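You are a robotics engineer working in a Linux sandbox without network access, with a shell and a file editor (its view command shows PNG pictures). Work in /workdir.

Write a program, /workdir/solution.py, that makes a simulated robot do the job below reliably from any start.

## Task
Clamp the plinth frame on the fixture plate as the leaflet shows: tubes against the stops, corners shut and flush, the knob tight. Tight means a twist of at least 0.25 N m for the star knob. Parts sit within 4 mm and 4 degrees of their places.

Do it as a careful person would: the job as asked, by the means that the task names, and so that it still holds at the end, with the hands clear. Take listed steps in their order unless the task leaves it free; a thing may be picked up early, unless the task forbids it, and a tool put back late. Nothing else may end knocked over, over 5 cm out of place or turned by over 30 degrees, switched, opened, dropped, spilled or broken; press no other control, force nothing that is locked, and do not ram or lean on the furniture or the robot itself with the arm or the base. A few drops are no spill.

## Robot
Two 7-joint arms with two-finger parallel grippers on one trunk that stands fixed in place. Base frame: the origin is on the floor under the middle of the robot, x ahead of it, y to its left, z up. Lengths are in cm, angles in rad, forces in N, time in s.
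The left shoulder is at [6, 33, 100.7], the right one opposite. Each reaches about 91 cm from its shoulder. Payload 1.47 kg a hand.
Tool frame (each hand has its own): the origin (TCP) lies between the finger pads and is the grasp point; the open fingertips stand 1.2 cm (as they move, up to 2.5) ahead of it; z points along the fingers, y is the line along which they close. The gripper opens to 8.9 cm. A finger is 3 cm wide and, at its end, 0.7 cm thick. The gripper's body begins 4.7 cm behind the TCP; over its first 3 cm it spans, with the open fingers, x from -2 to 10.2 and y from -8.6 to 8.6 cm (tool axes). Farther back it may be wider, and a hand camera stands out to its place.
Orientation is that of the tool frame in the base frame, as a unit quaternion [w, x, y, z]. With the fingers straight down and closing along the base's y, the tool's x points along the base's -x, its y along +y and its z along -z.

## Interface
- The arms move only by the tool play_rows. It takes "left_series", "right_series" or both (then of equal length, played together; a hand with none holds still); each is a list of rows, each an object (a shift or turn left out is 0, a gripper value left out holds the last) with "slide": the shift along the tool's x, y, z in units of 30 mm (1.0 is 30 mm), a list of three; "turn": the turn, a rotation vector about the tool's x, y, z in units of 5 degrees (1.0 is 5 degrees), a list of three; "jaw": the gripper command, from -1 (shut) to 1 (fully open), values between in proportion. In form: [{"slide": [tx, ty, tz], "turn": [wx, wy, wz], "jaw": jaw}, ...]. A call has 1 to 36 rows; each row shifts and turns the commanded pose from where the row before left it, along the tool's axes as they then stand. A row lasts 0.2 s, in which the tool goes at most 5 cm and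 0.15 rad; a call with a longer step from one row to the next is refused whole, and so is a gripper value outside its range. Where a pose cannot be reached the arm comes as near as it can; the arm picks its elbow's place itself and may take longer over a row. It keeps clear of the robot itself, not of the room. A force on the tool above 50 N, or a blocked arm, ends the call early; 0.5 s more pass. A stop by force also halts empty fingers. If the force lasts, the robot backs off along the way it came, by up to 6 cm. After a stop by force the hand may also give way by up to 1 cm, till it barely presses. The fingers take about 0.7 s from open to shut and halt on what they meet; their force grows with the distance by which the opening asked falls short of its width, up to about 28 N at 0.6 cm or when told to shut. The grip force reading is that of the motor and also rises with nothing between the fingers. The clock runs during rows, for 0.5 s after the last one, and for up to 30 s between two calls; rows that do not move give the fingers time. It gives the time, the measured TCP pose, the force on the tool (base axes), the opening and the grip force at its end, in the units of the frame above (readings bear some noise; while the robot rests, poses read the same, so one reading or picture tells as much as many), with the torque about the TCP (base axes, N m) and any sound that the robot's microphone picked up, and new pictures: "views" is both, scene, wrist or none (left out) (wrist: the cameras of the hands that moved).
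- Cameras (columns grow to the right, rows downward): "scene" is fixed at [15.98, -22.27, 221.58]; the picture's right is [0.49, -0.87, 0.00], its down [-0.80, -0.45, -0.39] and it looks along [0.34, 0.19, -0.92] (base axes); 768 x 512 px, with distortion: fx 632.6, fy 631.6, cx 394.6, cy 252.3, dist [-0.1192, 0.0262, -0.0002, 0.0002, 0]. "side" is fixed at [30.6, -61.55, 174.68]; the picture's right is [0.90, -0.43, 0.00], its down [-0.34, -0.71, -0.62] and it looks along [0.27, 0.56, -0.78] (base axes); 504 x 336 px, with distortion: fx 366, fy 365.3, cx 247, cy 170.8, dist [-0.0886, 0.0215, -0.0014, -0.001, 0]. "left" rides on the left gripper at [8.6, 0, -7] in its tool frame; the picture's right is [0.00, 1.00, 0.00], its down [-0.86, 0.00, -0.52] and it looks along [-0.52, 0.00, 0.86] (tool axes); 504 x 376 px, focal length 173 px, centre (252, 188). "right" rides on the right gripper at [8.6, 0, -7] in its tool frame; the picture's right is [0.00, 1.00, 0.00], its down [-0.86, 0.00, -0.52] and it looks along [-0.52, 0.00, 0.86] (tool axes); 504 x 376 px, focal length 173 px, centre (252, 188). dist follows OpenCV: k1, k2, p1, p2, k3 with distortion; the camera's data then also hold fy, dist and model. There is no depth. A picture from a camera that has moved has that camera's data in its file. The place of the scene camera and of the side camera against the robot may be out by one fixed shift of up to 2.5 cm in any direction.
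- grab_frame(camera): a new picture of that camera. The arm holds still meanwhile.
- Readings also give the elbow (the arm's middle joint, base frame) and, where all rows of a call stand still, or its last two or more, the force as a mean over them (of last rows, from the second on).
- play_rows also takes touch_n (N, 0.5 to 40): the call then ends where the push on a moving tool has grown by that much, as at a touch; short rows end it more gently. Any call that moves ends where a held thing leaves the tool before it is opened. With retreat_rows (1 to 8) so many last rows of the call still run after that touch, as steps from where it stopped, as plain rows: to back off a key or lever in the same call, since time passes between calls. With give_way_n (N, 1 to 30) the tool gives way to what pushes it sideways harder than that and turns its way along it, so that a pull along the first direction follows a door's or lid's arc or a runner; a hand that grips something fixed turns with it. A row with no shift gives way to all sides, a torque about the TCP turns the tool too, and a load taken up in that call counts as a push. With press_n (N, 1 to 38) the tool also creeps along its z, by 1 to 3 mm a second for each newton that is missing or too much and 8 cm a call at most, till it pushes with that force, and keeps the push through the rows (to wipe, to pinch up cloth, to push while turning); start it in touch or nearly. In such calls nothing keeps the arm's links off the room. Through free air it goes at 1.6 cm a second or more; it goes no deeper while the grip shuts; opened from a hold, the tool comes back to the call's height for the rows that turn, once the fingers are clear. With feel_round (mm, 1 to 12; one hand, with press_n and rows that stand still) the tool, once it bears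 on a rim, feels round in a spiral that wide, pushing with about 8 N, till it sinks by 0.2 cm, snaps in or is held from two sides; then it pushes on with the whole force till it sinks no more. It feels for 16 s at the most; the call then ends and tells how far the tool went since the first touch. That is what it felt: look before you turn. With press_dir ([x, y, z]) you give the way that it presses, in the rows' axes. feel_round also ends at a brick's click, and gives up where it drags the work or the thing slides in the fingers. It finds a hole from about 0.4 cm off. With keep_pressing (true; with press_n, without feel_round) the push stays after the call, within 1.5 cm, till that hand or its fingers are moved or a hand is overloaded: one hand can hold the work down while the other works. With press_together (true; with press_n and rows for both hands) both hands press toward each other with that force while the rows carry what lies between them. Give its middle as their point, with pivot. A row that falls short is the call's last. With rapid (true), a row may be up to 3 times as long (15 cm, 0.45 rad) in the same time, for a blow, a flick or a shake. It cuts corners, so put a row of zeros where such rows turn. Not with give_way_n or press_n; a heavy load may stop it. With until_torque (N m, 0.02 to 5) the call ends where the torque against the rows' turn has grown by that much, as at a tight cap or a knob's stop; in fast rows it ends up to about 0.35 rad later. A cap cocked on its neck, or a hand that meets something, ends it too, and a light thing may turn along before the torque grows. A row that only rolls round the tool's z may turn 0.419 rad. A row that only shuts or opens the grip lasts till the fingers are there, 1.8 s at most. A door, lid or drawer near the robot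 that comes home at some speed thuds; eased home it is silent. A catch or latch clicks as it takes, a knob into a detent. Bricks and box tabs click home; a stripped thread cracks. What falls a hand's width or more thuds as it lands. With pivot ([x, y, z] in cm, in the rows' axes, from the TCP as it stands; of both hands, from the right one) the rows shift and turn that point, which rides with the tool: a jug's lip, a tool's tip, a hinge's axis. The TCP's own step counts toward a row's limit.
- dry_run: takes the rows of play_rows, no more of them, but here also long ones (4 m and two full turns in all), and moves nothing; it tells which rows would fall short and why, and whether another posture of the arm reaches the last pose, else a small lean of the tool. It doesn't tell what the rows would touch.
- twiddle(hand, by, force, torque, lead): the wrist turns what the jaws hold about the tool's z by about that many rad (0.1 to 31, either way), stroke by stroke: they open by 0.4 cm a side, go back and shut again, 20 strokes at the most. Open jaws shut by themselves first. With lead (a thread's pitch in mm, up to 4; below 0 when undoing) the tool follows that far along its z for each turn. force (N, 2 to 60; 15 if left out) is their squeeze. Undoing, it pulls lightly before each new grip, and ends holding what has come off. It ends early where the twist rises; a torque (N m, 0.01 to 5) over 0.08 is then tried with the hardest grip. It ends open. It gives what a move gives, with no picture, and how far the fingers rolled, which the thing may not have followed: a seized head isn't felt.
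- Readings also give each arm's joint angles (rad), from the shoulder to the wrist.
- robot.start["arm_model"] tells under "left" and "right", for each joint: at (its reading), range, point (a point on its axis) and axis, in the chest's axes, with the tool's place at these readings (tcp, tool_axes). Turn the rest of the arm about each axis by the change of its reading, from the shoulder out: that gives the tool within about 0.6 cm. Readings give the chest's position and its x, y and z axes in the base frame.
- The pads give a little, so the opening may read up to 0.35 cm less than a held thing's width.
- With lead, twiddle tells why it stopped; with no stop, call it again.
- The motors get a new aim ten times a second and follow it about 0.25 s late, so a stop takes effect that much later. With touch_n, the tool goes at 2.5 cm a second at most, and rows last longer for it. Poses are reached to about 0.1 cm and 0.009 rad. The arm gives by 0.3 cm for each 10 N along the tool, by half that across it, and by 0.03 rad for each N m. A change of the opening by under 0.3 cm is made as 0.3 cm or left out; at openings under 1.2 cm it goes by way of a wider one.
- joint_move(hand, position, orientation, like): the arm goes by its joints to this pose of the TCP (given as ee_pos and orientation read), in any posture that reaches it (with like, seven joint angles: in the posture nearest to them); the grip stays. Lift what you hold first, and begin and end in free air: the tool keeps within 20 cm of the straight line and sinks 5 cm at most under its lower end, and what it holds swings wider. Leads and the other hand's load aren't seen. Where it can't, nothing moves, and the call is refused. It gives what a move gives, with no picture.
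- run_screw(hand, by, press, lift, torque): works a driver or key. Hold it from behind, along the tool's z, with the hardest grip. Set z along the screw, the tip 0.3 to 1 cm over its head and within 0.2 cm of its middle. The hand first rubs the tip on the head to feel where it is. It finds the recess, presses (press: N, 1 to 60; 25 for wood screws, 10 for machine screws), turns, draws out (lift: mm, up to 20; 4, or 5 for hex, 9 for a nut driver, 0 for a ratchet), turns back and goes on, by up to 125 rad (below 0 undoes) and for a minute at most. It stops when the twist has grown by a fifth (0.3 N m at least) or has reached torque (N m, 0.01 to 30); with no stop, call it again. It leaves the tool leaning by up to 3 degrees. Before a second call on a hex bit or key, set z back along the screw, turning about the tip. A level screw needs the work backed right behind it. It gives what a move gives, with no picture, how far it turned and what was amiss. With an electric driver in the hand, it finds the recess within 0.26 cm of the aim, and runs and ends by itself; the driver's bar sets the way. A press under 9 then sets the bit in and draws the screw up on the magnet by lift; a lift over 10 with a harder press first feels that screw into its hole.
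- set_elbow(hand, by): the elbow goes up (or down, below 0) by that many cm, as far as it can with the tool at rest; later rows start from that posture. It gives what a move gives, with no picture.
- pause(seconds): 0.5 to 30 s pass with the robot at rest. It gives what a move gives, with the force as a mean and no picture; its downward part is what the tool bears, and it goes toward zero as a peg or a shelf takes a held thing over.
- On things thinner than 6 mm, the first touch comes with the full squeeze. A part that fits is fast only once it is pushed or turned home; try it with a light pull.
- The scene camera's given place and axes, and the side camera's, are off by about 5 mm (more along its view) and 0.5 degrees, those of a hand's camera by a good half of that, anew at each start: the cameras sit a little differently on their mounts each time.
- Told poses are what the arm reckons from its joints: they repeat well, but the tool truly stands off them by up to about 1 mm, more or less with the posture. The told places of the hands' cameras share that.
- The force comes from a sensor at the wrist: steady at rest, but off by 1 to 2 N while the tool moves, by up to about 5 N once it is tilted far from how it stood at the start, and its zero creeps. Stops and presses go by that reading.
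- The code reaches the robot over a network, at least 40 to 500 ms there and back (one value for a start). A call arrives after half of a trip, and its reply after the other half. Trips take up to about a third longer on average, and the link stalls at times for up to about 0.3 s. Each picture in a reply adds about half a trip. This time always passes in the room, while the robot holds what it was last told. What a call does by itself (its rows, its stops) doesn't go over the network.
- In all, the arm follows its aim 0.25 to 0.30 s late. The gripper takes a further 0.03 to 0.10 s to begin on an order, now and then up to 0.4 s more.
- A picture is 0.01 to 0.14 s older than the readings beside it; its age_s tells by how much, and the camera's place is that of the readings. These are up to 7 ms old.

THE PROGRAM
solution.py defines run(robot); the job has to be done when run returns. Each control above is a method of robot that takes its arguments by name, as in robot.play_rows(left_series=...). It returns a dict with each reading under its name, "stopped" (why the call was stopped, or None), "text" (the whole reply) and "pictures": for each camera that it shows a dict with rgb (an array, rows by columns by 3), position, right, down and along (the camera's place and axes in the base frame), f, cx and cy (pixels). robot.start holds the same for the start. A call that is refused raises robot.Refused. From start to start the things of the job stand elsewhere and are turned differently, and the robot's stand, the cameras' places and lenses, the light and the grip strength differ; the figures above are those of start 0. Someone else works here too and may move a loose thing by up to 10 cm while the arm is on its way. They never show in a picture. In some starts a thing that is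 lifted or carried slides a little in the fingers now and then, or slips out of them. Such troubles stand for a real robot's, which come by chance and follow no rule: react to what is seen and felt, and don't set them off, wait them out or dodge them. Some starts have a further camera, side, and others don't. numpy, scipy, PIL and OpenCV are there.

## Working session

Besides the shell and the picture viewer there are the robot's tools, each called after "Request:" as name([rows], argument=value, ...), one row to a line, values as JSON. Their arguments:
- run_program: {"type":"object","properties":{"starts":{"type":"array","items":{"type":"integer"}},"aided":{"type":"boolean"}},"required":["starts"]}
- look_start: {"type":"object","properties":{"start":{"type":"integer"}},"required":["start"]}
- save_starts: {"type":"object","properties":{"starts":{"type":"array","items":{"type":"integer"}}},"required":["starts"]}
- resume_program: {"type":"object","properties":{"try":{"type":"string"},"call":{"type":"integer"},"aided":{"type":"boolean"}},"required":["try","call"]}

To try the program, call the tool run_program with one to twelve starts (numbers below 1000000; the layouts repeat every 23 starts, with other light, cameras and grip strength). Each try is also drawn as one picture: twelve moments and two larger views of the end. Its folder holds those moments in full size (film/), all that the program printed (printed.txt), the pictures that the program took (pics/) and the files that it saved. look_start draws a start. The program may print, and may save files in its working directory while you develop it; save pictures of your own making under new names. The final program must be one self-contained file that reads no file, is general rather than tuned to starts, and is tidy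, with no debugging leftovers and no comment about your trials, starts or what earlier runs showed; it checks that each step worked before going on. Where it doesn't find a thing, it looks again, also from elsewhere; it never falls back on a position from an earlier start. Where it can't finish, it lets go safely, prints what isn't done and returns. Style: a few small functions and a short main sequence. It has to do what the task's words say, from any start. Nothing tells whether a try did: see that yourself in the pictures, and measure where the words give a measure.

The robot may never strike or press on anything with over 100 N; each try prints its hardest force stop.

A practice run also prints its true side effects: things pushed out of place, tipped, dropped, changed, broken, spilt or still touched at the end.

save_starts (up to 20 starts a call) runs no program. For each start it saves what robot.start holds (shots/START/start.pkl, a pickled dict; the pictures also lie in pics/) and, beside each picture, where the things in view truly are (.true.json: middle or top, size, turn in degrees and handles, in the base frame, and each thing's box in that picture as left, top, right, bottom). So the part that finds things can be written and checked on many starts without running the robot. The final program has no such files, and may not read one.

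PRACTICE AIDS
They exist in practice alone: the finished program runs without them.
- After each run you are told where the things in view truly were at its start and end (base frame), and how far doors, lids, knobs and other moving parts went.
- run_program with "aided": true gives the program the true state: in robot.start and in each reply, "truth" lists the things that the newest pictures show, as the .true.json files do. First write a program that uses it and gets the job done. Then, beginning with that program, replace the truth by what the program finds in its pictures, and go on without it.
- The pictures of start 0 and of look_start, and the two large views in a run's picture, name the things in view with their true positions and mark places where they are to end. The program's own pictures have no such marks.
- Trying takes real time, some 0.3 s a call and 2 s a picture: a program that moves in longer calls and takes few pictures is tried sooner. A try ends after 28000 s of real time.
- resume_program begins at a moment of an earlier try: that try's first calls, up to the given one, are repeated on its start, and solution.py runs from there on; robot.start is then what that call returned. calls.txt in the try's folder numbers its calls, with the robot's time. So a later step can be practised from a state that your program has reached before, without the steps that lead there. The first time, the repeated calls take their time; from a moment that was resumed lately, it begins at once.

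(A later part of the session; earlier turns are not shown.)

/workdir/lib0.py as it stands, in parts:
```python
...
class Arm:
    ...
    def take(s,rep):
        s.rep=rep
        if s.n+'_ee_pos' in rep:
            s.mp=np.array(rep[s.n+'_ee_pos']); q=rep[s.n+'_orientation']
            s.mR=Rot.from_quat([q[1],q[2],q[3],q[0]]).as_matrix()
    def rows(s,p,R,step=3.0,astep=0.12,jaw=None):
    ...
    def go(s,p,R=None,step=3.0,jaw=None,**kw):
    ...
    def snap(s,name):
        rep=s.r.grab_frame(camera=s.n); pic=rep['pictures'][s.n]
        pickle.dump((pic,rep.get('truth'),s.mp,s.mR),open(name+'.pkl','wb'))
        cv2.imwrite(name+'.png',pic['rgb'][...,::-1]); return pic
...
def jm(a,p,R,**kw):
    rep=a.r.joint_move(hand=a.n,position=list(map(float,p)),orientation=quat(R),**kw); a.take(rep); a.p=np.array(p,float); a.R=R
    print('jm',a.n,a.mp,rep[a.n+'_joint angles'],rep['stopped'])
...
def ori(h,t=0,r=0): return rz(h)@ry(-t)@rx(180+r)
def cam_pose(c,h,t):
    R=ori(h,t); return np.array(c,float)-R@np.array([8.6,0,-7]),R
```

View /workdir/v/m.png

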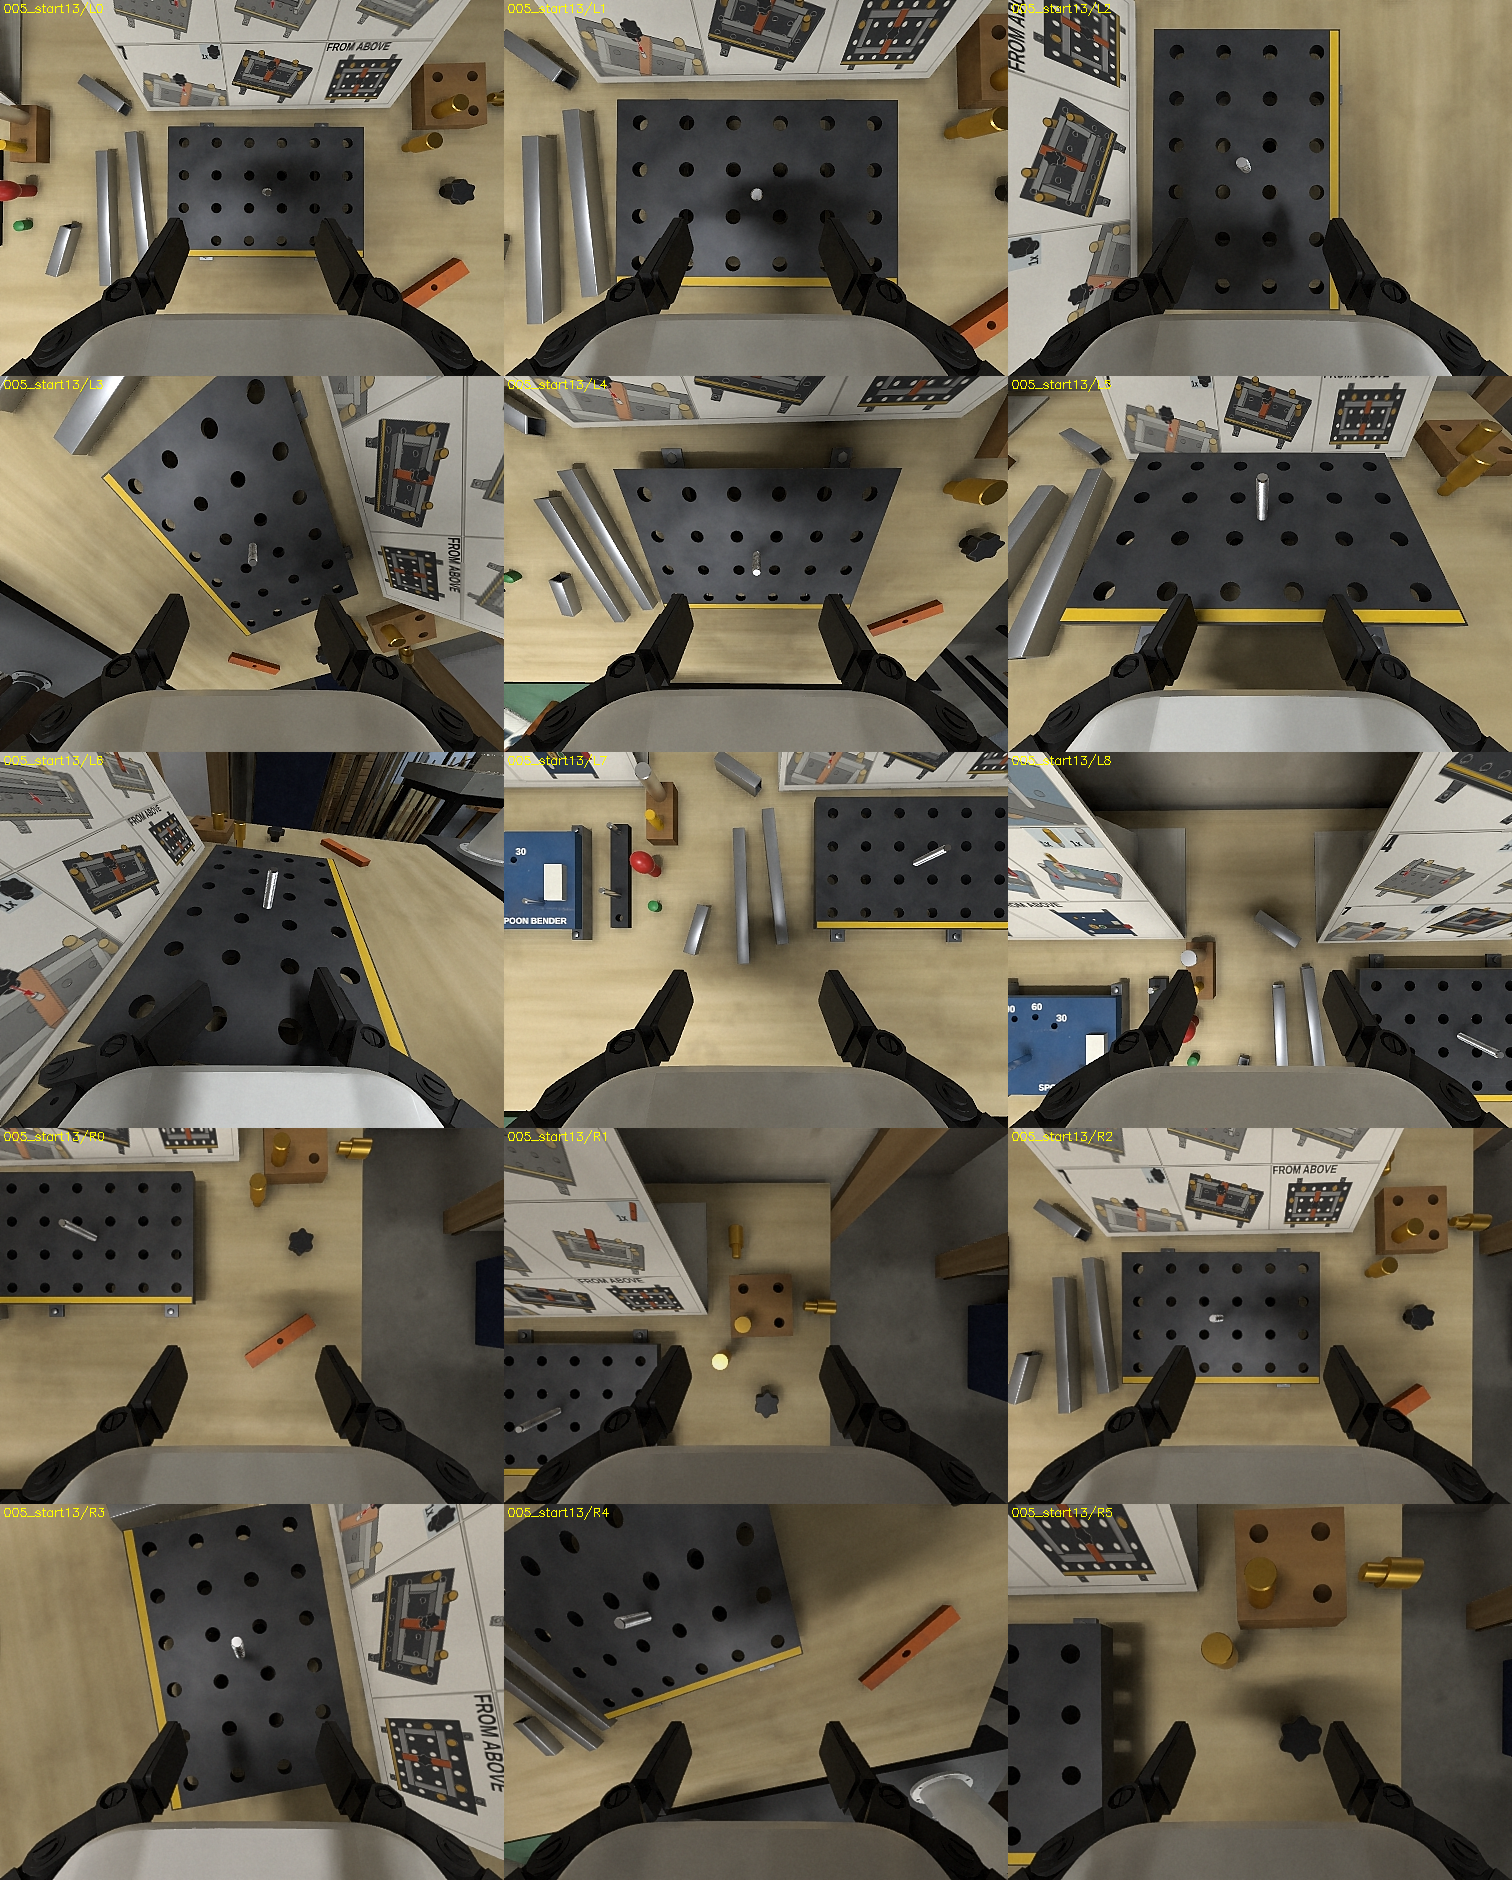

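```bash
cd /workdir && cat > geo.py <<'E'
import pickle,cv2,numpy as np
from scipy.optimize import least_squares
from scipy.spatial.transform import Rotation as Rot
from scipy import ndimage as ndi
def load(f): return pickle.load(open(f,'rb'))
def proj(pic,P):
    d=P-pic['position']; z=d@pic['along']
    return np.stack([pic['cx']+pic['f']*(d@pic['right'])/z,pic['cy']+pic['f']*(d@pic['down'])/z],-1)
def ray(pic,u,v):
    return pic['along']+(u-pic['cx'])/pic['f']*pic['right']+(v-pic['cy'])/pic['f']*pic['down']
def tri(obs):
    A=np.zeros((3,3));b=np.zeros(3)
    for pic,u,v in obs:
        d=ray(pic,u,v); d/=np.linalg.norm(d); M=np.eye(3)-np.outer(d,d); A+=M; b+=M@pic['position']
    return np.linalg.solve(A,b)
def ortho(pic,c,z,w,h,s=30,gamma=0.6,grid=1):
    x,y=np.meshgrid(c[0]+np.arange(h,-h,-1/s),c[1]+np.arange(w,-w,-1/s),indexing='ij')
    uv=proj(pic,np.stack([x,y,0*x+z],-1)).astype(np.float32)
    im=cv2.remap(pic['rgb'][...,::-1].copy(),uv[...,0],uv[...,1],cv2.INTER_CUBIC)
    return (255*(im/255.)**gamma).astype(np.uint8)
E
python3 -c "
from geo import *
R='runs/005_start13/'
P={n:load(R+n+'.pkl')[0] for n in ['L0','L1','L2','L3','L4','L5','L6','L7','R0','R2','R4','R5']}
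print('corner far left',tri([(P['L0'],168,127),(P['L1'],113,100),(P['L2'],146,30),(P['L4'],109,93),(P['L7'],313,45)]))
print('corner far right',tri([(P['L0'],364,127),(P['L1'],394,100),(P['L2'],146,309),(P['L4'],398,93)]))
print('corner near left',tri([(P['L2'],332,30),(P['L3'],102,101),(P['L5'],52,249),(P['L7'],313,177)]))
print('stud top',tri([(P['L1'],253,195),(P['L2'],234,163),(P['L5'],254,103),(P['L7'],441,96),(P['L6'],273,122),(P['L4'],252,195)]))
for t in load(R+'L0.pkl')[1]+load(R+'L8.pkl')[1]:
    if t['name'] in('leaflet','square stop rack'): print(t)
a=cv2.imread(R+'R5.png')[0:280,180:440]; b=cv2.imread(R+'L5.png')[60:340,130:390]; c=cv2.imread(R+'L4.png')[0:280,244:504]
o=np.hstack([a,b,c]); cv2.imwrite('v/m.png',(255*(cv2.resize(o,None,fx=2.3,fy=2.3,interpolation=cv2.INTER_CUBIC)/255)**.7).astype(np.uint8))
"
```

```text
corner far left [66.43007305 14.11802496 88.58170934]
corner far right [64.82090698  5.49168444 95.91117019]
corner near left [54.54068068 15.00863247 87.11256207]
stud top [61.40458292  6.0961232  81.89383913]
{'name': 'leaflet', 'centre': [85.4, 5.4, 87.3], 'size': [42.0, 19.3, 26.5], 'yaw': -89.0, 'tilt': 0, 'foot_top_z': [74.0, 100.5]}
{'name': 'square stop rack', 'centre': [77.5, -24.8, 75.2], 'size': [10.0, 10.0, 2.4], 'yaw': -88.0, 'tilt': 0, 'foot_top_z': [74.0, 76.4]}
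```

View /workdir/v/m.png

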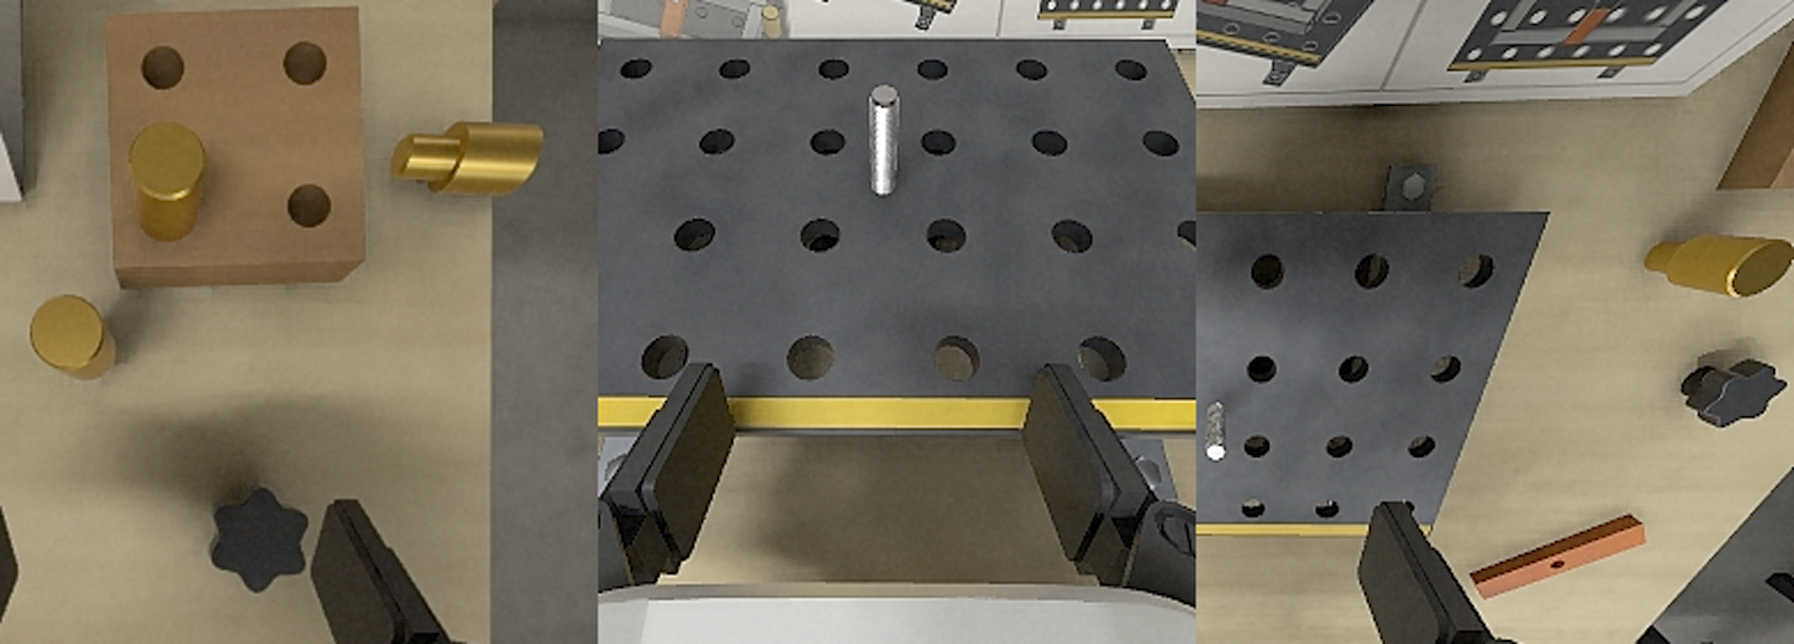

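```bash
cd /workdir && cat > cal.py <<'E'
from geo import *
import sys
def rz(a): c,s=np.cos(a),np.sin(a); return np.array([[c,-s,0],[s,c,0],[0,0,1]])
def cam(pic,m):
    A=np.array([pic['right'],pic['down'],pic['along']]).T
    return pic['position']+A@m[:3],A@Rot.from_rotvec(m[3:6]).as_matrix()
def pr(pic,m,P):
    c,A=cam(pic,m); q=(P-c)@A
    return q[...,:2]/q[...,2:]*pic['f']+[pic['cx'],pic['cy']]
def back(pic,m,uv,z):
    c,A=cam(pic,m); d=np.concatenate([(uv-[pic['cx'],pic['cy']])/pic['f'],np.ones(uv.shape[:-1]+(1,))],-1)@A.T
    return c+d*((z-c[2])/d[...,2:])
H=np.array([(x,y,0) for x in(-7.5,-2.5,2.5,7.5) for y in (-12.5,-7.5,-2.5,2.5,7.5,12.5)])
a=np.arange(24)*np.pi/12; N=np.stack([np.cos(a),np.sin(a),0*a],-1)
def measure(pic,m,pl,r,reach):
    R=rz(pl[3]); s=np.linspace(-reach,reach,25)
    P=(H[:,None,None]+N[None,:,None]*(r+s)[None,None,:,None])@R.T+pl[:3]
    uv=pr(pic,m,P)
    im=cv2.GaussianBlur(np.sqrt(pic['rgb'].astype(np.float32)),(0,0),0.5)
    v=np.stack([ndi.map_coordinates(im[...,k],[uv[...,1],uv[...,0]],order=3,cval=np.nan) for k in range(3)],-1)
    g=np.linalg.norm(np.diff(v,axis=2),axis=-1); g=np.nan_to_num(g)
    w=g**4; sm=(s[1:]+s[:-1])/2
    w=w*np.exp(-(sm/reach*1.0)**2)
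    e=(w*sm).sum(-1)/(w.sum(-1)+1e-12)
    E=pr(pic,m,(H[:,None]+N[None]*(r+e)[...,None])@R.T+pl[:3])
    ok=(g.max(-1)/(s[1]-s[0])>3)&(E[...,1]<215+100*(abs(E[...,0]-252)<55))&(E[...,1]>2)&(E[...,0]>2)&(E[...,0]<501)
    idx=np.broadcast_to(np.arange(24)[:,None],ok.shape)
    return E[ok],idx[ok]
def fit(pics,pl):
    x=np.r_[np.zeros(6),pl,0.8,1]
    for reach in(.6,.5,.35,.25,.2,.2):
        M=[measure(p,x[:6],x[6:10],x[10],reach) for p in pics]
        def res(x,sep=False):
            o=[]
            for p,(E,i) in zip(pics,M):
                q=(back(p,x[:6],E,x[8])-x[6:9])@rz(x[9])
                o.append(np.linalg.norm(q-H[i]*x[11],axis=1)-x[10])
            return o if sep else np.concatenate(o+[x[:3]*0.05,x[3:6]*2])
        x=least_squares(res,x,loss='soft_l1',f_scale=.03).x
        print(np.round(x,3),[(len(r),round(float(np.median(abs(r))),3)) for r in res(x,1)])
    return x
if __name__=='__main__':
    R='runs/005_start13/'
    P={n:load(R+n+'.pkl')[0] for n in ['L0','L1','L2','L3','L4','L5','L6','L7','L8','R0','R1','R2','R3','R4','R5']}
    print('corner far left',tri([(P['L0'],168,127),(P['L1'],113,100),(P['L2'],146,309),(P['L4'],109,93),(P['L7'],313,45)]))
    c=tri([(P['L0'],364,127),(P['L1'],394,100),(P['L2'],146,30),(P['L4'],398,93)]);print('corner far right',c)
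    pl=np.r_[c[0]-10,c[1]+15,c[2],0]
    xl=fit([P[n] for n in ['L0','L1','L2','L3','L4','L5','L6','L7']],pl)
    xr=fit([P[n] for n in ['R0','R1','R2','R3','R4','R5']],pl)
    pickle.dump((xl,xr),open('v/cal13.pkl','wb'))
E
python3 cal.py
```

```text
corner far left [71.21623133 20.94565697 77.65185673]
corner far right [71.13985894 -8.68325897 77.92295054]
[ 7.7000e-02  1.5200e-01 -3.2300e-01  6.0000e-03 -2.0000e-03  0.0000e+00
  6.1396e+01  6.0530e+00  7.8000e+01 -2.0000e-03  7.6500e-01  9.9900e-01] [(504, 0.032), (409, 0.026), (490, 0.029), (564, 0.03), (528, 0.019), (510, 0.021), (504, 0.031), (576, 0.021)]
[ 8.5000e-02  1.5400e-01 -3.3700e-01  6.0000e-03 -2.0000e-03  0.0000e+00
  6.1404e+01  6.0450e+00  7.8001e+01 -2.0000e-03  7.6700e-01  9.9900e-01] [(504, 0.025), (425, 0.023), (502, 0.028), (560, 0.023), (528, 0.017), (528, 0.02), (506, 0.027), (576, 0.019)]
[ 8.3000e-02  1.5600e-01 -3.3800e-01  6.0000e-03 -2.0000e-03  0.0000e+00
  6.1404e+01  6.0460e+00  7.8000e+01 -2.0000e-03  7.7100e-01  9.9900e-01] [(504, 0.022), (427, 0.02), (502, 0.023), (559, 0.022), (528, 0.017), (528, 0.017), (506, 0.025), (576, 0.018)]
[ 8.2000e-02  1.5500e-01 -3.4100e-01  6.0000e-03 -2.0000e-03  0.0000e+00
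  6.1404e+01  6.0470e+00  7.7999e+01 -2.0000e-03  7.7400e-01  9.9900e-01] [(504, 0.02), (427, 0.019), (502, 0.021), (559, 0.021), (528, 0.017), (528, 0.016), (505, 0.023), (576, 0.018)]
[ 8.2000e-02  1.5400e-01 -3.4200e-01  6.0000e-03 -2.0000e-03  0.0000e+00
  6.1404e+01  6.0470e+00  7.7998e+01 -2.0000e-03  7.7500e-01  9.9900e-01] [(504, 0.019), (427, 0.018), (502, 0.02), (559, 0.02), (528, 0.017), (528, 0.015), (505, 0.023), (576, 0.017)]
[ 8.2000e-02  1.5400e-01 -3.4200e-01  6.0000e-03 -2.0000e-03  0.0000e+00
  6.1404e+01  6.0470e+00  7.7998e+01 -2.0000e-03  7.7600e-01  9.9900e-01] [(504, 0.018), (427, 0.017), (502, 0.02), (559, 0.02), (528, 0.017), (528, 0.015), (505, 0.023), (576, 0.018)]
[ 3.8000e-02  2.0000e-01 -1.8100e-01  1.0000e-03  1.0000e-03  0.0000e+00
  6.1420e+01  5.9880e+00  7.7958e+01  1.0000e-03  7.4600e-01  1.0000e+00] [(574, 0.035), (0, nan), (502, 0.032), (504, 0.023), (485, 0.054), (43, 0.044)]
[ 5.2000e-02  1.4600e-01 -1.2800e-01 -3.0000e-03  0.0000e+00 -0.0000e+00
  6.1425e+01  5.9670e+00  7.7847e+01  1.0000e-03  7.4600e-01  9.9800e-01] [(576, 0.019), (0, nan), (513, 0.024), (507, 0.022), (501, 0.019), (58, 0.025)]
[ 5.0000e-02  1.5500e-01 -1.2600e-01 -3.0000e-03  0.0000e+00 -0.0000e+00
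  6.1428e+01  5.9610e+00  7.7850e+01  1.0000e-03  7.5000e-01  9.9800e-01] [(576, 0.018), (0, nan), (515, 0.025), (508, 0.019), (499, 0.017), (59, 0.017)]
[ 5.1000e-02  1.6400e-01 -1.3000e-01 -3.0000e-03  0.0000e+00 -0.0000e+00
  6.1431e+01  5.9550e+00  7.7859e+01  1.0000e-03  7.5300e-01  9.9800e-01] [(576, 0.018), (0, nan), (515, 0.025), (508, 0.018), (498, 0.017), (59, 0.015)]
[ 5.3000e-02  1.6800e-01 -1.3100e-01 -2.0000e-03  0.0000e+00  0.0000e+00
  6.1432e+01  5.9510e+00  7.7864e+01  1.0000e-03  7.5400e-01  9.9800e-01] [(576, 0.017), (0, nan), (515, 0.024), (508, 0.016), (498, 0.017), (59, 0.014)]
[ 5.3000e-02  1.6800e-01 -1.3100e-01 -2.0000e-03  0.0000e+00  0.0000e+00
  6.1432e+01  5.9510e+00  7.7865e+01  1.0000e-03  7.5400e-01  9.9800e-01] [(576, 0.017), (0, nan), (515, 0.024), (508, 0.016), (498, 0.017), (59, 0.014)]
numpy/_core/fromnumeric.py:3860: RuntimeWarning: Mean of empty slice.
  return _methods._mean(a, axis=axis, dtype=dtype,
numpy/_core/_methods.py:144: RuntimeWarning: invalid value encountered in scalar divide
  ret = ret.dtype.type(ret / rcount)
```

```bash
cd /workdir && cat > dims.py <<'E'
from cal import *
np.set_printoptions(suppress=True,precision=2)
R='runs/005_start13/'
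xl,xr=load('v/cal13.pkl')
P={}
for n in ['L0','L1','L2','L3','L4','L5','L6','L7','L8','R0','R1','R2','R3','R4','R5']:
    p=load(R+n+'.pkl')[0]; c,A=cam(p,xl if n[0]=='L' else xr); P[n]=dict(p,position=c,right=A[:,0],down=A[:,1],along=A[:,2])
def vplane(pic,c,w,z0,z1,s=50):
    d=np.array(c)-pic['position'][:2]; d/=np.linalg.norm(d); e=np.array([d[1],-d[0],0])
    z,u=np.meshgrid(np.arange(z1,z0,-1/s),np.arange(-w,w,1/s),indexing='ij')
    uv=proj(pic,np.r_[c,0]+u[...,None]*e+z[...,None]*[0,0,1]).astype(np.float32)
    im=cv2.remap(pic['rgb'][...,::-1].copy(),uv[...,0],uv[...,1],cv2.INTER_CUBIC)
    return grid((255*(im/255.)**.6).astype(np.uint8),s)
def grid(im,s):
    o=im.copy(); o[::s]=(0,255,255); o[:,::s]=(0,255,255); return cv2.addWeighted(im,.7,o,.3,0)
if __name__=='__main__':
    print('stud top',tri([(P['L1'],253,195),(P['L2'],234,163),(P['L5'],254,103),(P['L7'],441,96),(P['L6'],273,122),(P['L4'],252,195)]))
    a=np.hstack([vplane(P['L5'],[61.4,6.05],3,76,84),vplane(P['L6'],[61.4,6.05],3,76,84),vplane(P['L4'],[69.2,-18.8],3,73,81),vplane(P['L5'],[69.2,-18.8],3,73,81),vplane(P['L4'],[61.6,-25.7],3,72,80)])
    b=np.hstack([grid(ortho(P['R5'],[77.4,-34.4],75.25,3,4,50),50),grid(ortho(P['R5'],[61.6,-25.7],76.7,3,4,50),50),grid(ortho(P['R4'],[45.5,-22.6],75.2,3,4,50),50),grid(ortho(P['L2'],[53.4,-6.95],78,3,4,50),50),grid(ortho(P['R1'],[88,-20.7],75.25,3,4,50),50)])
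    cv2.imwrite('v/m.png',np.vstack([a,b]))
    print('leaflet bottom L',tri([(P['L0'],148,109),(P['L1'],94,82),(P['L7'],276,37),(P['L8'],310,190)]))
    print('leaflet bottom R',tri([(P['L0'],387,107),(P['L1'],426,78),(P['R0'],238,34),(P['R1'],203,186),(P['R5'],190,87)]))
    print('leaflet2 bottom R',tri([(P['L7'],145,35),(P['L8'],178,187)]))
    for n,u,v in[('L8',307,80),('L8',177,77),('R1',202,75),('R1',326,56),('R1',326,300)]: print(n,back(P[n],np.zeros(6),np.array([u,v]),74))
    for n,u,v in[('L8',440,2),('L8',2,8),('R1',120,2),('L0',80,2)]:
        d=ray(P[n],u,v); 
        print(n,P[n]['position'],d)
E
python3 dims.py
cat > kin.py <<'E'
import numpy as np,pickle
from scipy.spatial.transform import Rotation as Rot
st=pickle.load(open('shots/0/start.pkl','rb')); M=st['arm_model']
def fk(arm,q):
    m=M[arm]; R=np.eye(3); t=np.zeros(3); pts=[];axs=[]
    for i in range(7):
        p=np.array(m['point'][i]);a=np.array(m['axis'][i]);a=a/np.linalg.norm(a)
        pts.append(R@p+t+[0,0,100.7]);axs.append(R@a)
        Ri=Rot.from_rotvec(a*(q[i]-m['at'][i])).as_matrix()
        t=R@(p-Ri@p)+t; R=R@Ri
    return R@m['tcp']+t+[0,0,100.7],R@np.array(m['tool_axes']).T,np.array(pts),np.array(axs)
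if __name__=='__main__':
    np.set_printoptions(suppress=True,precision=2)
    for arm in('left','right'):
      for q in ([0]*7,[0,.5,0,1.2,0,1.0,0],[0,.5,0,1.2,0,1.0,.5],[.3,.5,0,1.2,0,1.0,0]):
        p,R,pts,ax=fk(arm,q); print(arm,q,p,R.T.ravel(),pts[3],pts[5])
E
python3 kin.py
```

```text
stud top [61.37  6.05 82.06]
leaflet bottom L [75.46 26.09 74.59]
leaflet bottom R [ 76.01 -15.67  74.27]
leaflet2 bottom R [76.16 48.76 74.37]
L8 [94.61 26.34 74.  ]
L8 [95.38 49.01 74.  ]
R1 [ 95.18 -15.48  74.  ]
R1 [ 98.44 -36.87  74.  ]
R1 [ 56.18 -36.99  74.  ]
L8 [ 75.98  35.8  104.22] [ 1.06 -1.09 -1.01]
L8 [ 75.98  35.8  104.22] [ 1.05  1.45 -0.99]
R1 [ 75.87 -24.12 104.  ] [ 1.07  0.76 -1.01]
L0 [ 61.84   7.97 104.42] [ 1.08  1.   -0.99]
left [0, 0, 0, 0, 0, 0, 0] [ -4.08  33.01 188.92] [-1. -0. -0.  0. -1. -0. -0. -0.  1.] [ 11.25  33.01 130.  ] [  3.51  33.01 164.25]
left [0, 0.5, 0, 1.2, 0, 1.0, 0] [ 77.02  33.01 108.1 ] [ 0.9  -0.    0.43 -0.   -1.   -0.    0.43  0.   -0.9 ] [ 24.66  33.01 123.89] [ 59.62  33.01 127.16]
left [0, 0.5, 0, 1.2, 0, 1.0, 0.5] [ 77.02  33.   108.1 ] [ 0.79  0.48  0.38  0.43 -0.88  0.2   0.43  0.   -0.9 ] [ 24.66  33.01 123.89] [ 59.62  33.01 127.16]
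left [0.3, 0.5, 0, 1.2, 0, 1.0, 0] [ 73.85  12.02 108.1 ] [ 0.86 -0.27  0.43 -0.3  -0.96 -0.    0.41 -0.13 -0.9 ] [ 23.83  27.49 123.89] [ 57.23  17.16 127.16]
right [0, 0, 0, 0, 0, 0, 0] [ -4.11 -33.01 188.92] [-1. -0. -0.  0. -1. -0. -0. -0.  1.] [ 11.25 -32.99 130.  ] [  3.49 -33.   164.25]
right [0, 0.5, 0, 1.2, 0, 1.0, 0] [ 77.03 -33.01 108.11] [ 0.9  -0.    0.43 -0.   -1.   -0.    0.43  0.   -0.9 ] [ 24.65 -32.99 123.89] [ 59.61 -33.   127.17]
right [0, 0.5, 0, 1.2, 0, 1.0, 0.5] [ 77.03 -33.01 108.11] [ 0.79 -0.48  0.38 -0.43 -0.88 -0.21  0.43  0.   -0.9 ] [ 24.65 -32.99 123.89] [ 59.61 -33.   127.17]
right [0.3, 0.5, 0, 1.2, 0, 1.0, 0] [ 73.86 -12.02 108.11] [ 0.86  0.27  0.43  0.3  -0.96 -0.    0.41  0.13 -0.9 ] [ 23.82 -27.48 123.89] [ 57.22 -17.15 127.17]
```

View /workdir/v/m.png

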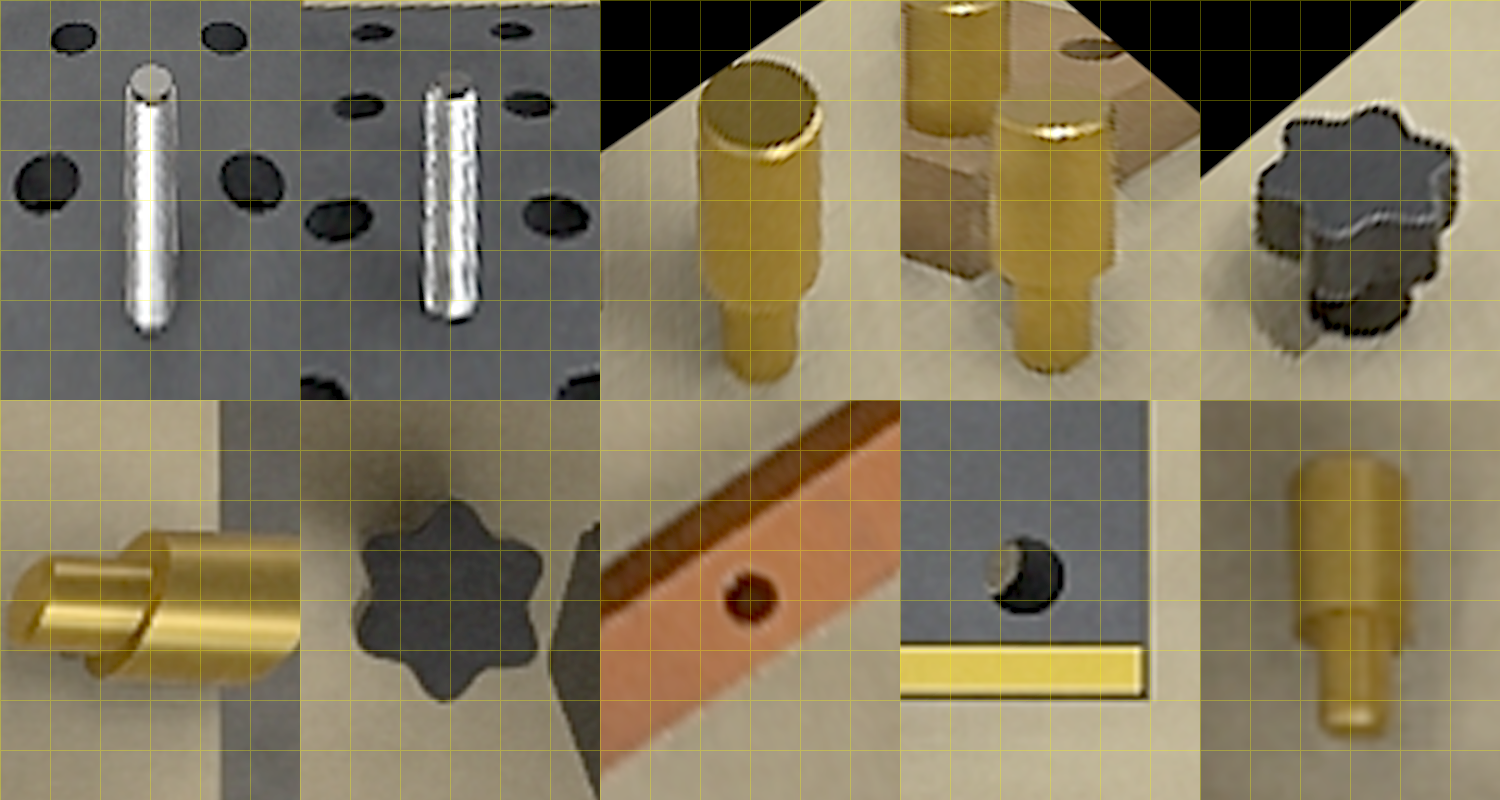

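```bash
cd /workdir && cat > ex4.py <<'E'
def run(robot):
    np.set_printoptions(suppress=True,precision=3)
    L=Arm(robot,'left'); Rr=Arm(robot,'right')
    jm(L,[56,38,97],ori(0,0),like=[0,.5,0,1.8,0,1.,0])
    jm(Rr,[56,-38,97],ori(0,0),like=[0,.5,0,1.8,0,1.,0])
    for x in (74,76,78,82,86,88,89,90,91,92,93):
        ok=[]
        for t in (0,10,20,30,35,40,45,50,55,60):
            rep=robot.dry_run(left_series=L.rows([x,33,76.5],ori(0,t),step=4))
            ok.append((t,'short' not in rep['text']))
        print(x,[t for t,o in ok if o])
    for tgt,R in (([62,6,88],ori(0,0)),([68,2,87],ori(-90,10)),([58,16,87],ori(0,20))):
        L.go(tgt,R); 
        def show(tag): print(tag,L.mp-tgt,np.degrees(Rot.from_matrix(L.mR@R.T).as_rotvec()),L.rep['left_force'],L.rep['left_moment'])
        show('first'); print(L.rep['left_joint angles'],L.rep['left_elbow'])
        L.take(robot.pause(seconds=1)); show('pause')
        L.take(robot.play_rows(left_series=[{}])); show('zero row')
        for k in range(5):
            L.p=L.mp.copy(); L.R=L.mR.copy(); L.go(tgt,R); show('corr')
        for k in range(4):
            L.go(L.p+[0,0,-0.3],R); show('down')
E
cat lib0.py ex4.py > solution.py
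```

```text
(no output)
```

Request:
run_program(starts=[4])

```text
start 4: the program ran to its end; ended at 60 s after 148 calls; force stops 0; side effects: none; picture: runs/006_start4/film.png
truly, at the start (base frame, cm): locating stop middle [69.2, -15.7, 76.9], turned -90.0 degrees; locating stop middle [85.2, -21.7, 76.5], turned -52.0 degrees; locating stop middle [69.2, -21.3, 76.9], turned -90.0 degrees; locating stop middle [73.6, -29.2, 75.2], turned -1.0 degrees; long tube middle [56.0, 28.8, 75.0], turned 171.0 degrees; short tube middle [65.1, 44.7, 75.0], turned 10.0 degrees; short tube middle [84.4, 45.0, 75.0], turned -82.0 degrees; long tube middle [66.6, 37.7, 75.0], turned -3.0 degrees; clamp bar middle [53.1, -16.8, 74.6], turned 151.0 degrees; star knob middle [61.5, -12.8, 75.3], turned 72.0 degrees; push cap middle [55.5, 52.5, 74.8], turned -90.0 degrees; bending lever middle [60.7, 58.5, 76.2], turned 0.0 degrees; ball handle middle [61.5, 52.0, 76.5], turned -90.0 degrees; angle stop middle [68.5, 51.0, 76.5], turned -90.0 degrees
truly, at the end (base frame, cm): locating stop middle [69.2, -15.7, 76.9], turned -90.0 degrees; locating stop middle [85.2, -21.7, 76.5], turned -52.0 degrees; locating stop middle [69.2, -21.3, 76.9], turned -90.0 degrees; locating stop middle [73.6, -29.2, 75.2], turned -1.0 degrees; long tube middle [56.0, 28.8, 75.0], turned 171.0 degrees; short tube middle [65.1, 44.7, 75.0], turned 10.0 degrees; short tube middle [84.4, 45.0, 75.0], turned -82.0 degrees; long tube middle [66.6, 37.7, 75.0], turned -3.0 degrees; clamp bar middle [53.1, -16.8, 74.6], turned 151.0 degrees; star knob middle [61.5, -12.8, 75.3], turned 72.0 degrees; leaflet middle [87.4, 11.0, 87.3], turned -90.0 degrees; square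 stop rack middle [72.0, -18.5, 75.2], turned -90.0 degrees; ball handle middle [61.5, 52.0, 76.5], turned -90.0 degrees; angle stop middle [68.5, 51.0, 76.5], turned -90.0 degrees; push cap middle [55.5, 52.5, 74.8], turned -90.0 degrees; short stop rack middle [71.0, 51.0, 75.0], turned -90.0 degrees
, -0.3, 0.2] [0.04, -0.02, 0.01]
down [ 0.    0.04 -0.6 ] [-0.344 -0.458  0.229] [-0.2, 0.1, 0.1] [-0.02, -0.05, -0.01]
down [-0.01  0.04 -0.92] [-0.344 -0.458  0.229] [-0.5, 0.4, 0.1] [-0.06, -0.08, 0.0]
down [ 0.    0.04 -1.19] [-0.344 -0.458  0.229] [-0.3, 0.1, -0.1] [-0.01, -0.05, -0.01]
first [0.   0.02 0.09] [-0.066 -0.176 -0.147] [-0.3, -0.2, 0.3] [0.03, -0.06, 0.0]
[0.26, 0.845, 0.262, 1.127, -0.04, 1.11, -1.129] [30.09, 25.21, 116.29]
pause [-0.01  0.02  0.07] [-0.059 -0.168 -0.067] [0.0, -0.1, 0.0] [0.0, 0.0, 0.0]
zero row [-0.01  0.02  0.07] [-0.059 -0.168 -0.067] [-0.2, -0.2, 0.0] [0.03, -0.04, 0.0]
corr [-0.03  0.04 -0.06] [-0.059 -0.168 -0.067] [-0.2, -0.3, 0.0] [0.04, -0.03, 0.0]
corr [ 0.01 -0.09  0.02] [-0.059 -0.168 -0.067] [-0.1, 0.1, 0.1] [-0.01, -0.02, 0.01]
corr [-0.03  0.05  0.02] [-0.308  0.285  0.463] [-0.3, 0.0, 0.1] [-0.01, -0.05, 0.0]
corr [ 0.07  0.   -0.04] [ 0.426 -0.007 -0.081] [-0.4, -0.4, 0.0] [0.03, -0.08, 0.01]
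corr [-0.09 -0.03  0.07] [-0.059 -0.168 -0.067] [-0.1, 0.2, 0.1] [-0.04, -0.02, 0.0]
down [-0.06 -0.04 -0.28] [-0.059 -0.168 -0.067] [-0.4, -0.3, 0.1] [0.03, -0.08, 0.01]
down [-0.05 -0.03 -0.59] [-0.059 -0.168 -0.067] [-0.1, -0.2, 0.2] [0.02, -0.02, -0.01]
down [-0.04 -0.05 -0.91] [-0.059 -0.168 -0.067] [-0.3, 0.0, 0.5] [0.01, -0.06, 0.01]
down [-0.05 -0.04 -1.21] [-0.059 -0.168 -0.067] [-0.3, -0.5, 0.0] [0.08, -0.05, 0.01]
first [-0.01 -0.05 -0.02] [-0.245 -0.149  0.073] [-0.2, -0.3, 0.0] [0.03, -0.04, 0.02]
[0.578, 0.209, -0.246, 2.213, -0.164, 0.398, 0.487] [15.9, 28.0, 128.29]
pause [-0.01  0.01 -0.04] [-0.093 -0.036 -0.133] [-0.3, -0.6, 0.2] [0.08, -0.04, 0.03]
zero row [-0.01  0.01 -0.03] [-0.093 -0.036 -0.133] [-0.3, -0.5, 0.0] [0.07, -0.06, 0.02]
corr [-0.01  0.01 -0.03] [-0.093 -0.036 -0.133] [-0.1, -0.3, 0.1] [0.02, -0.02, 0.02]
corr [-0.01  0.01 -0.03] [-0.093 -0.036 -0.133] [-0.2, -0.2, 0.1] [0.01, -0.04, 0.0]
corr [-0.01  0.    0.1 ] [-0.06  -0.036  0.338] [-0.1, -0.2, 0.3] [0.01, -0.01, 0.02]
corr [ 0.11 -0.04 -0.06] [ 0.378  0.19  -0.166] [-0.4, -0.2, 0.0] [0.01, -0.08, 0.0]
corr [-0.05  0.02  0.  ] [-0.093 -0.036 -0.133] [-0.2, -0.5, 0.3] [0.06, -0.04, 0.03]
down [-0.06  0.02 -0.26] [-0.093 -0.036 -0.133] [-0.4, -0.5, 0.0] [0.06, -0.09, 0.04]
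down [-0.03  0.01 -0.61] [-0.093 -0.036 -0.133] [-0.5, -0.1, 0.2] [-0.01, -0.09, 0.02]
down [-0.04  0.01 -0.91] [-0.093 -0.036 -0.133] [-0.4, -0.4, 0.0] [0.02, -0.08, 0.02]
down [-0.05  0.02 -1.17] [-0.093 -0.036 -0.133] [-0.3, -0.3, 0.6] [0.03, -0.02, 0.02]
```

```bash
cd /workdir && cat runs/006*/printed.txt
```

```text
jm left [56.05 38.01 96.96] [0.164, 0.115, -0.276, 1.901, 0.035, 1.133, -0.124] None
jm right [ 55.95 -37.96  97.05] [0.126, 0.108, -0.234, 1.906, 0.024, 1.129, -0.113] None
74 [0, 10, 20, 30, 35, 40, 45, 50, 55, 60]
76 [0, 10, 20, 30, 35, 40, 45, 50, 55, 60]
78 [0, 10, 20, 30, 35, 40, 45, 50, 55, 60]
82 [10, 20, 30, 35, 40, 45, 50, 55, 60]
86 [20, 30, 35, 40, 45, 50, 55, 60]
88 [30, 35, 40, 45, 50, 55, 60]
89 [30, 35, 40, 45, 50, 55, 60]
90 [35, 40, 45, 50, 55, 60]
91 [40, 45, 50, 55, 60]
92 [40, 45, 50, 55, 60]
93 [50, 55, 60]
first [-0.01 -0.01 -0.03] [0.115 0.229 0.229] [-0.4, -0.3, 0.2] [0.05, -0.06, 0.0]
[0.529, 0.599, -0.105, 1.464, 0.066, 1.086, 0.414] [24.28, 23.0, 122.0]
pause [-0.04 -0.01 -0.02] [0.    0.115 0.229] [-0.2, -0.2, 0.2] [0.02, -0.03, 0.0]
zero row [-0.04 -0.01 -0.02] [0.    0.115 0.229] [-0.3, -0.2, -0.1] [0.03, -0.04, 0.0]
corr [ 0.08  0.02 -0.02] [ 0.     0.115 -0.344] [-0.3, 0.1, 0.2] [-0.02, -0.06, 0.0]
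corr [-0.03 -0.05  0.01] [ 0.229 -0.344  0.229] [-0.4, -0.2, -0.4] [0.03, -0.06, 0.0]
corr [-0.08  0.01  0.01] [ 0.     0.229 -0.344] [-0.2, -0.1, 0.0] [0.02, -0.04, 0.0]
corr [ 0.08 -0.04  0.02] [0.    0.115 0.229] [-0.3, 0.0, 0.4] [-0.01, -0.05, 0.0]
corr [0.03 0.06 0.01] [0.    0.115 0.229] [0.1, 0.1, 0.2] [-0.01, 0.01, 0.0]
down [ 0.    0.06 -0.22] [-0.344 -0.458  0.229] [-0.2, -0.3, 0.2] [0.04, -0.02, 0.01]
down [ 0.    0.04 -0.6 ] [-0.344 -0.458  0.229] [-0.2, 0.1, 0.1] [-0.02, -0.05, -0.01]
down [-0.01  0.04 -0.92] [-0.344 -0.458  0.229] [-0.5, 0.4, 0.1] [-0.06, -0.08, 0.0]
down [ 0.    0.04 -1.19] [-0.344 -0.458  0.229] [-0.3, 0.1, -0.1] [-0.01, -0.05, -0.01]
first [0.   0.02 0.09] [-0.066 -0.176 -0.147] [-0.3, -0.2, 0.3] [0.03, -0.06, 0.0]
[0.26, 0.845, 0.262, 1.127, -0.04, 1.11, -1.129] [30.09, 25.21, 116.29]
pause [-0.01  0.02  0.07] [-0.059 -0.168 -0.067] [0.0, -0.1, 0.0] [0.0, 0.0, 0.0]
zero row [-0.01  0.02  0.07] [-0.059 -0.168 -0.067] [-0.2, -0.2, 0.0] [0.03, -0.04, 0.0]
corr [-0.03  0.04 -0.06] [-0.059 -0.168 -0.067] [-0.2, -0.3, 0.0] [0.04, -0.03, 0.0]
corr [ 0.01 -0.09  0.02] [-0.059 -0.168 -0.067] [-0.1, 0.1, 0.1] [-0.01, -0.02, 0.01]
corr [-0.03  0.05  0.02] [-0.308  0.285  0.463] [-0.3, 0.0, 0.1] [-0.01, -0.05, 0.0]
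corr [ 0.07  0.   -0.04] [ 0.426 -0.007 -0.081] [-0.4, -0.4, 0.0] [0.03, -0.08, 0.01]
corr [-0.09 -0.03  0.07] [-0.059 -0.168 -0.067] [-0.1, 0.2, 0.1] [-0.04, -0.02, 0.0]
down [-0.06 -0.04 -0.28] [-0.059 -0.168 -0.067] [-0.4, -0.3, 0.1] [0.03, -0.08, 0.01]
down [-0.05 -0.03 -0.59] [-0.059 -0.168 -0.067] [-0.1, -0.2, 0.2] [0.02, -0.02, -0.01]
down [-0.04 -0.05 -0.91] [-0.059 -0.168 -0.067] [-0.3, 0.0, 0.5] [0.01, -0.06, 0.01]
down [-0.05 -0.04 -1.21] [-0.059 -0.168 -0.067] [-0.3, -0.5, 0.0] [0.08, -0.05, 0.01]
first [-0.01 -0.05 -0.02] [-0.245 -0.149  0.073] [-0.2, -0.3, 0.0] [0.03, -0.04, 0.02]
[0.578, 0.209, -0.246, 2.213, -0.164, 0.398, 0.487] [15.9, 28.0, 128.29]
pause [-0.01  0.01 -0.04] [-0.093 -0.036 -0.133] [-0.3, -0.6, 0.2] [0.08, -0.04, 0.03]
zero row [-0.01  0.01 -0.03] [-0.093 -0.036 -0.133] [-0.3, -0.5, 0.0] [0.07, -0.06, 0.02]
corr [-0.01  0.01 -0.03] [-0.093 -0.036 -0.133] [-0.1, -0.3, 0.1] [0.02, -0.02, 0.02]
corr [-0.01  0.01 -0.03] [-0.093 -0.036 -0.133] [-0.2, -0.2, 0.1] [0.01, -0.04, 0.0]
corr [-0.01  0.    0.1 ] [-0.06  -0.036  0.338] [-0.1, -0.2, 0.3] [0.01, -0.01, 0.02]
corr [ 0.11 -0.04 -0.06] [ 0.378  0.19  -0.166] [-0.4, -0.2, 0.0] [0.01, -0.08, 0.0]
corr [-0.05  0.02  0.  ] [-0.093 -0.036 -0.133] [-0.2, -0.5, 0.3] [0.06, -0.04, 0.03]
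down [-0.06  0.02 -0.26] [-0.093 -0.036 -0.133] [-0.4, -0.5, 0.0] [0.06, -0.09, 0.04]
down [-0.03  0.01 -0.61] [-0.093 -0.036 -0.133] [-0.5, -0.1, 0.2] [-0.01, -0.09, 0.02]
down [-0.04  0.01 -0.91] [-0.093 -0.036 -0.133] [-0.4, -0.4, 0.0] [0.02, -0.08, 0.02]
down [-0.05  0.02 -1.17] [-0.093 -0.036 -0.133] [-0.3, -0.3, 0.6] [0.03, -0.02, 0.02]
```

```bash
cd /workdir && cat > ex5.py <<'E'
def run(robot):
    L=Arm(robot,'left'); Rr=Arm(robot,'right')
    jm(L,[56,38,97],ori(0,0),like=[0,.5,0,1.8,0,1.,0])
    jm(Rr,[56,-38,97],ori(0,0),like=[0,.5,0,1.8,0,1.,0])
    for i,(c,h,t) in enumerate([((50,28,104),0,31),((80,37,104),0,31),((64,34,102),0,31),((62,10,102),0,31),((60,6,97),-85,31),((66,16,98),50,0)]):
        p,R=cam_pose(c,h,t); L.go(p,R,step=4.5); L.snap(f'L{i}')
    print(L.rep['left_joint angles'])
    L.go([56,42,97],ori(0,0),step=4.5)
    for i,(c,h,t) in enumerate([((50,-14,104),0,31),((80,-26,104),0,31),((64,-22,102),0,31),((62,0,102),0,31),((60,4,97),85,31),((64,-6,98),-30,0)]):
        p,R=cam_pose(c,h,t); Rr.go(p,R,step=4.5); Rr.snap(f'R{i}')
    print(Rr.rep['right_joint angles'])
E
cat lib0.py ex5.py > solution.py
```

```text
(no output)
```

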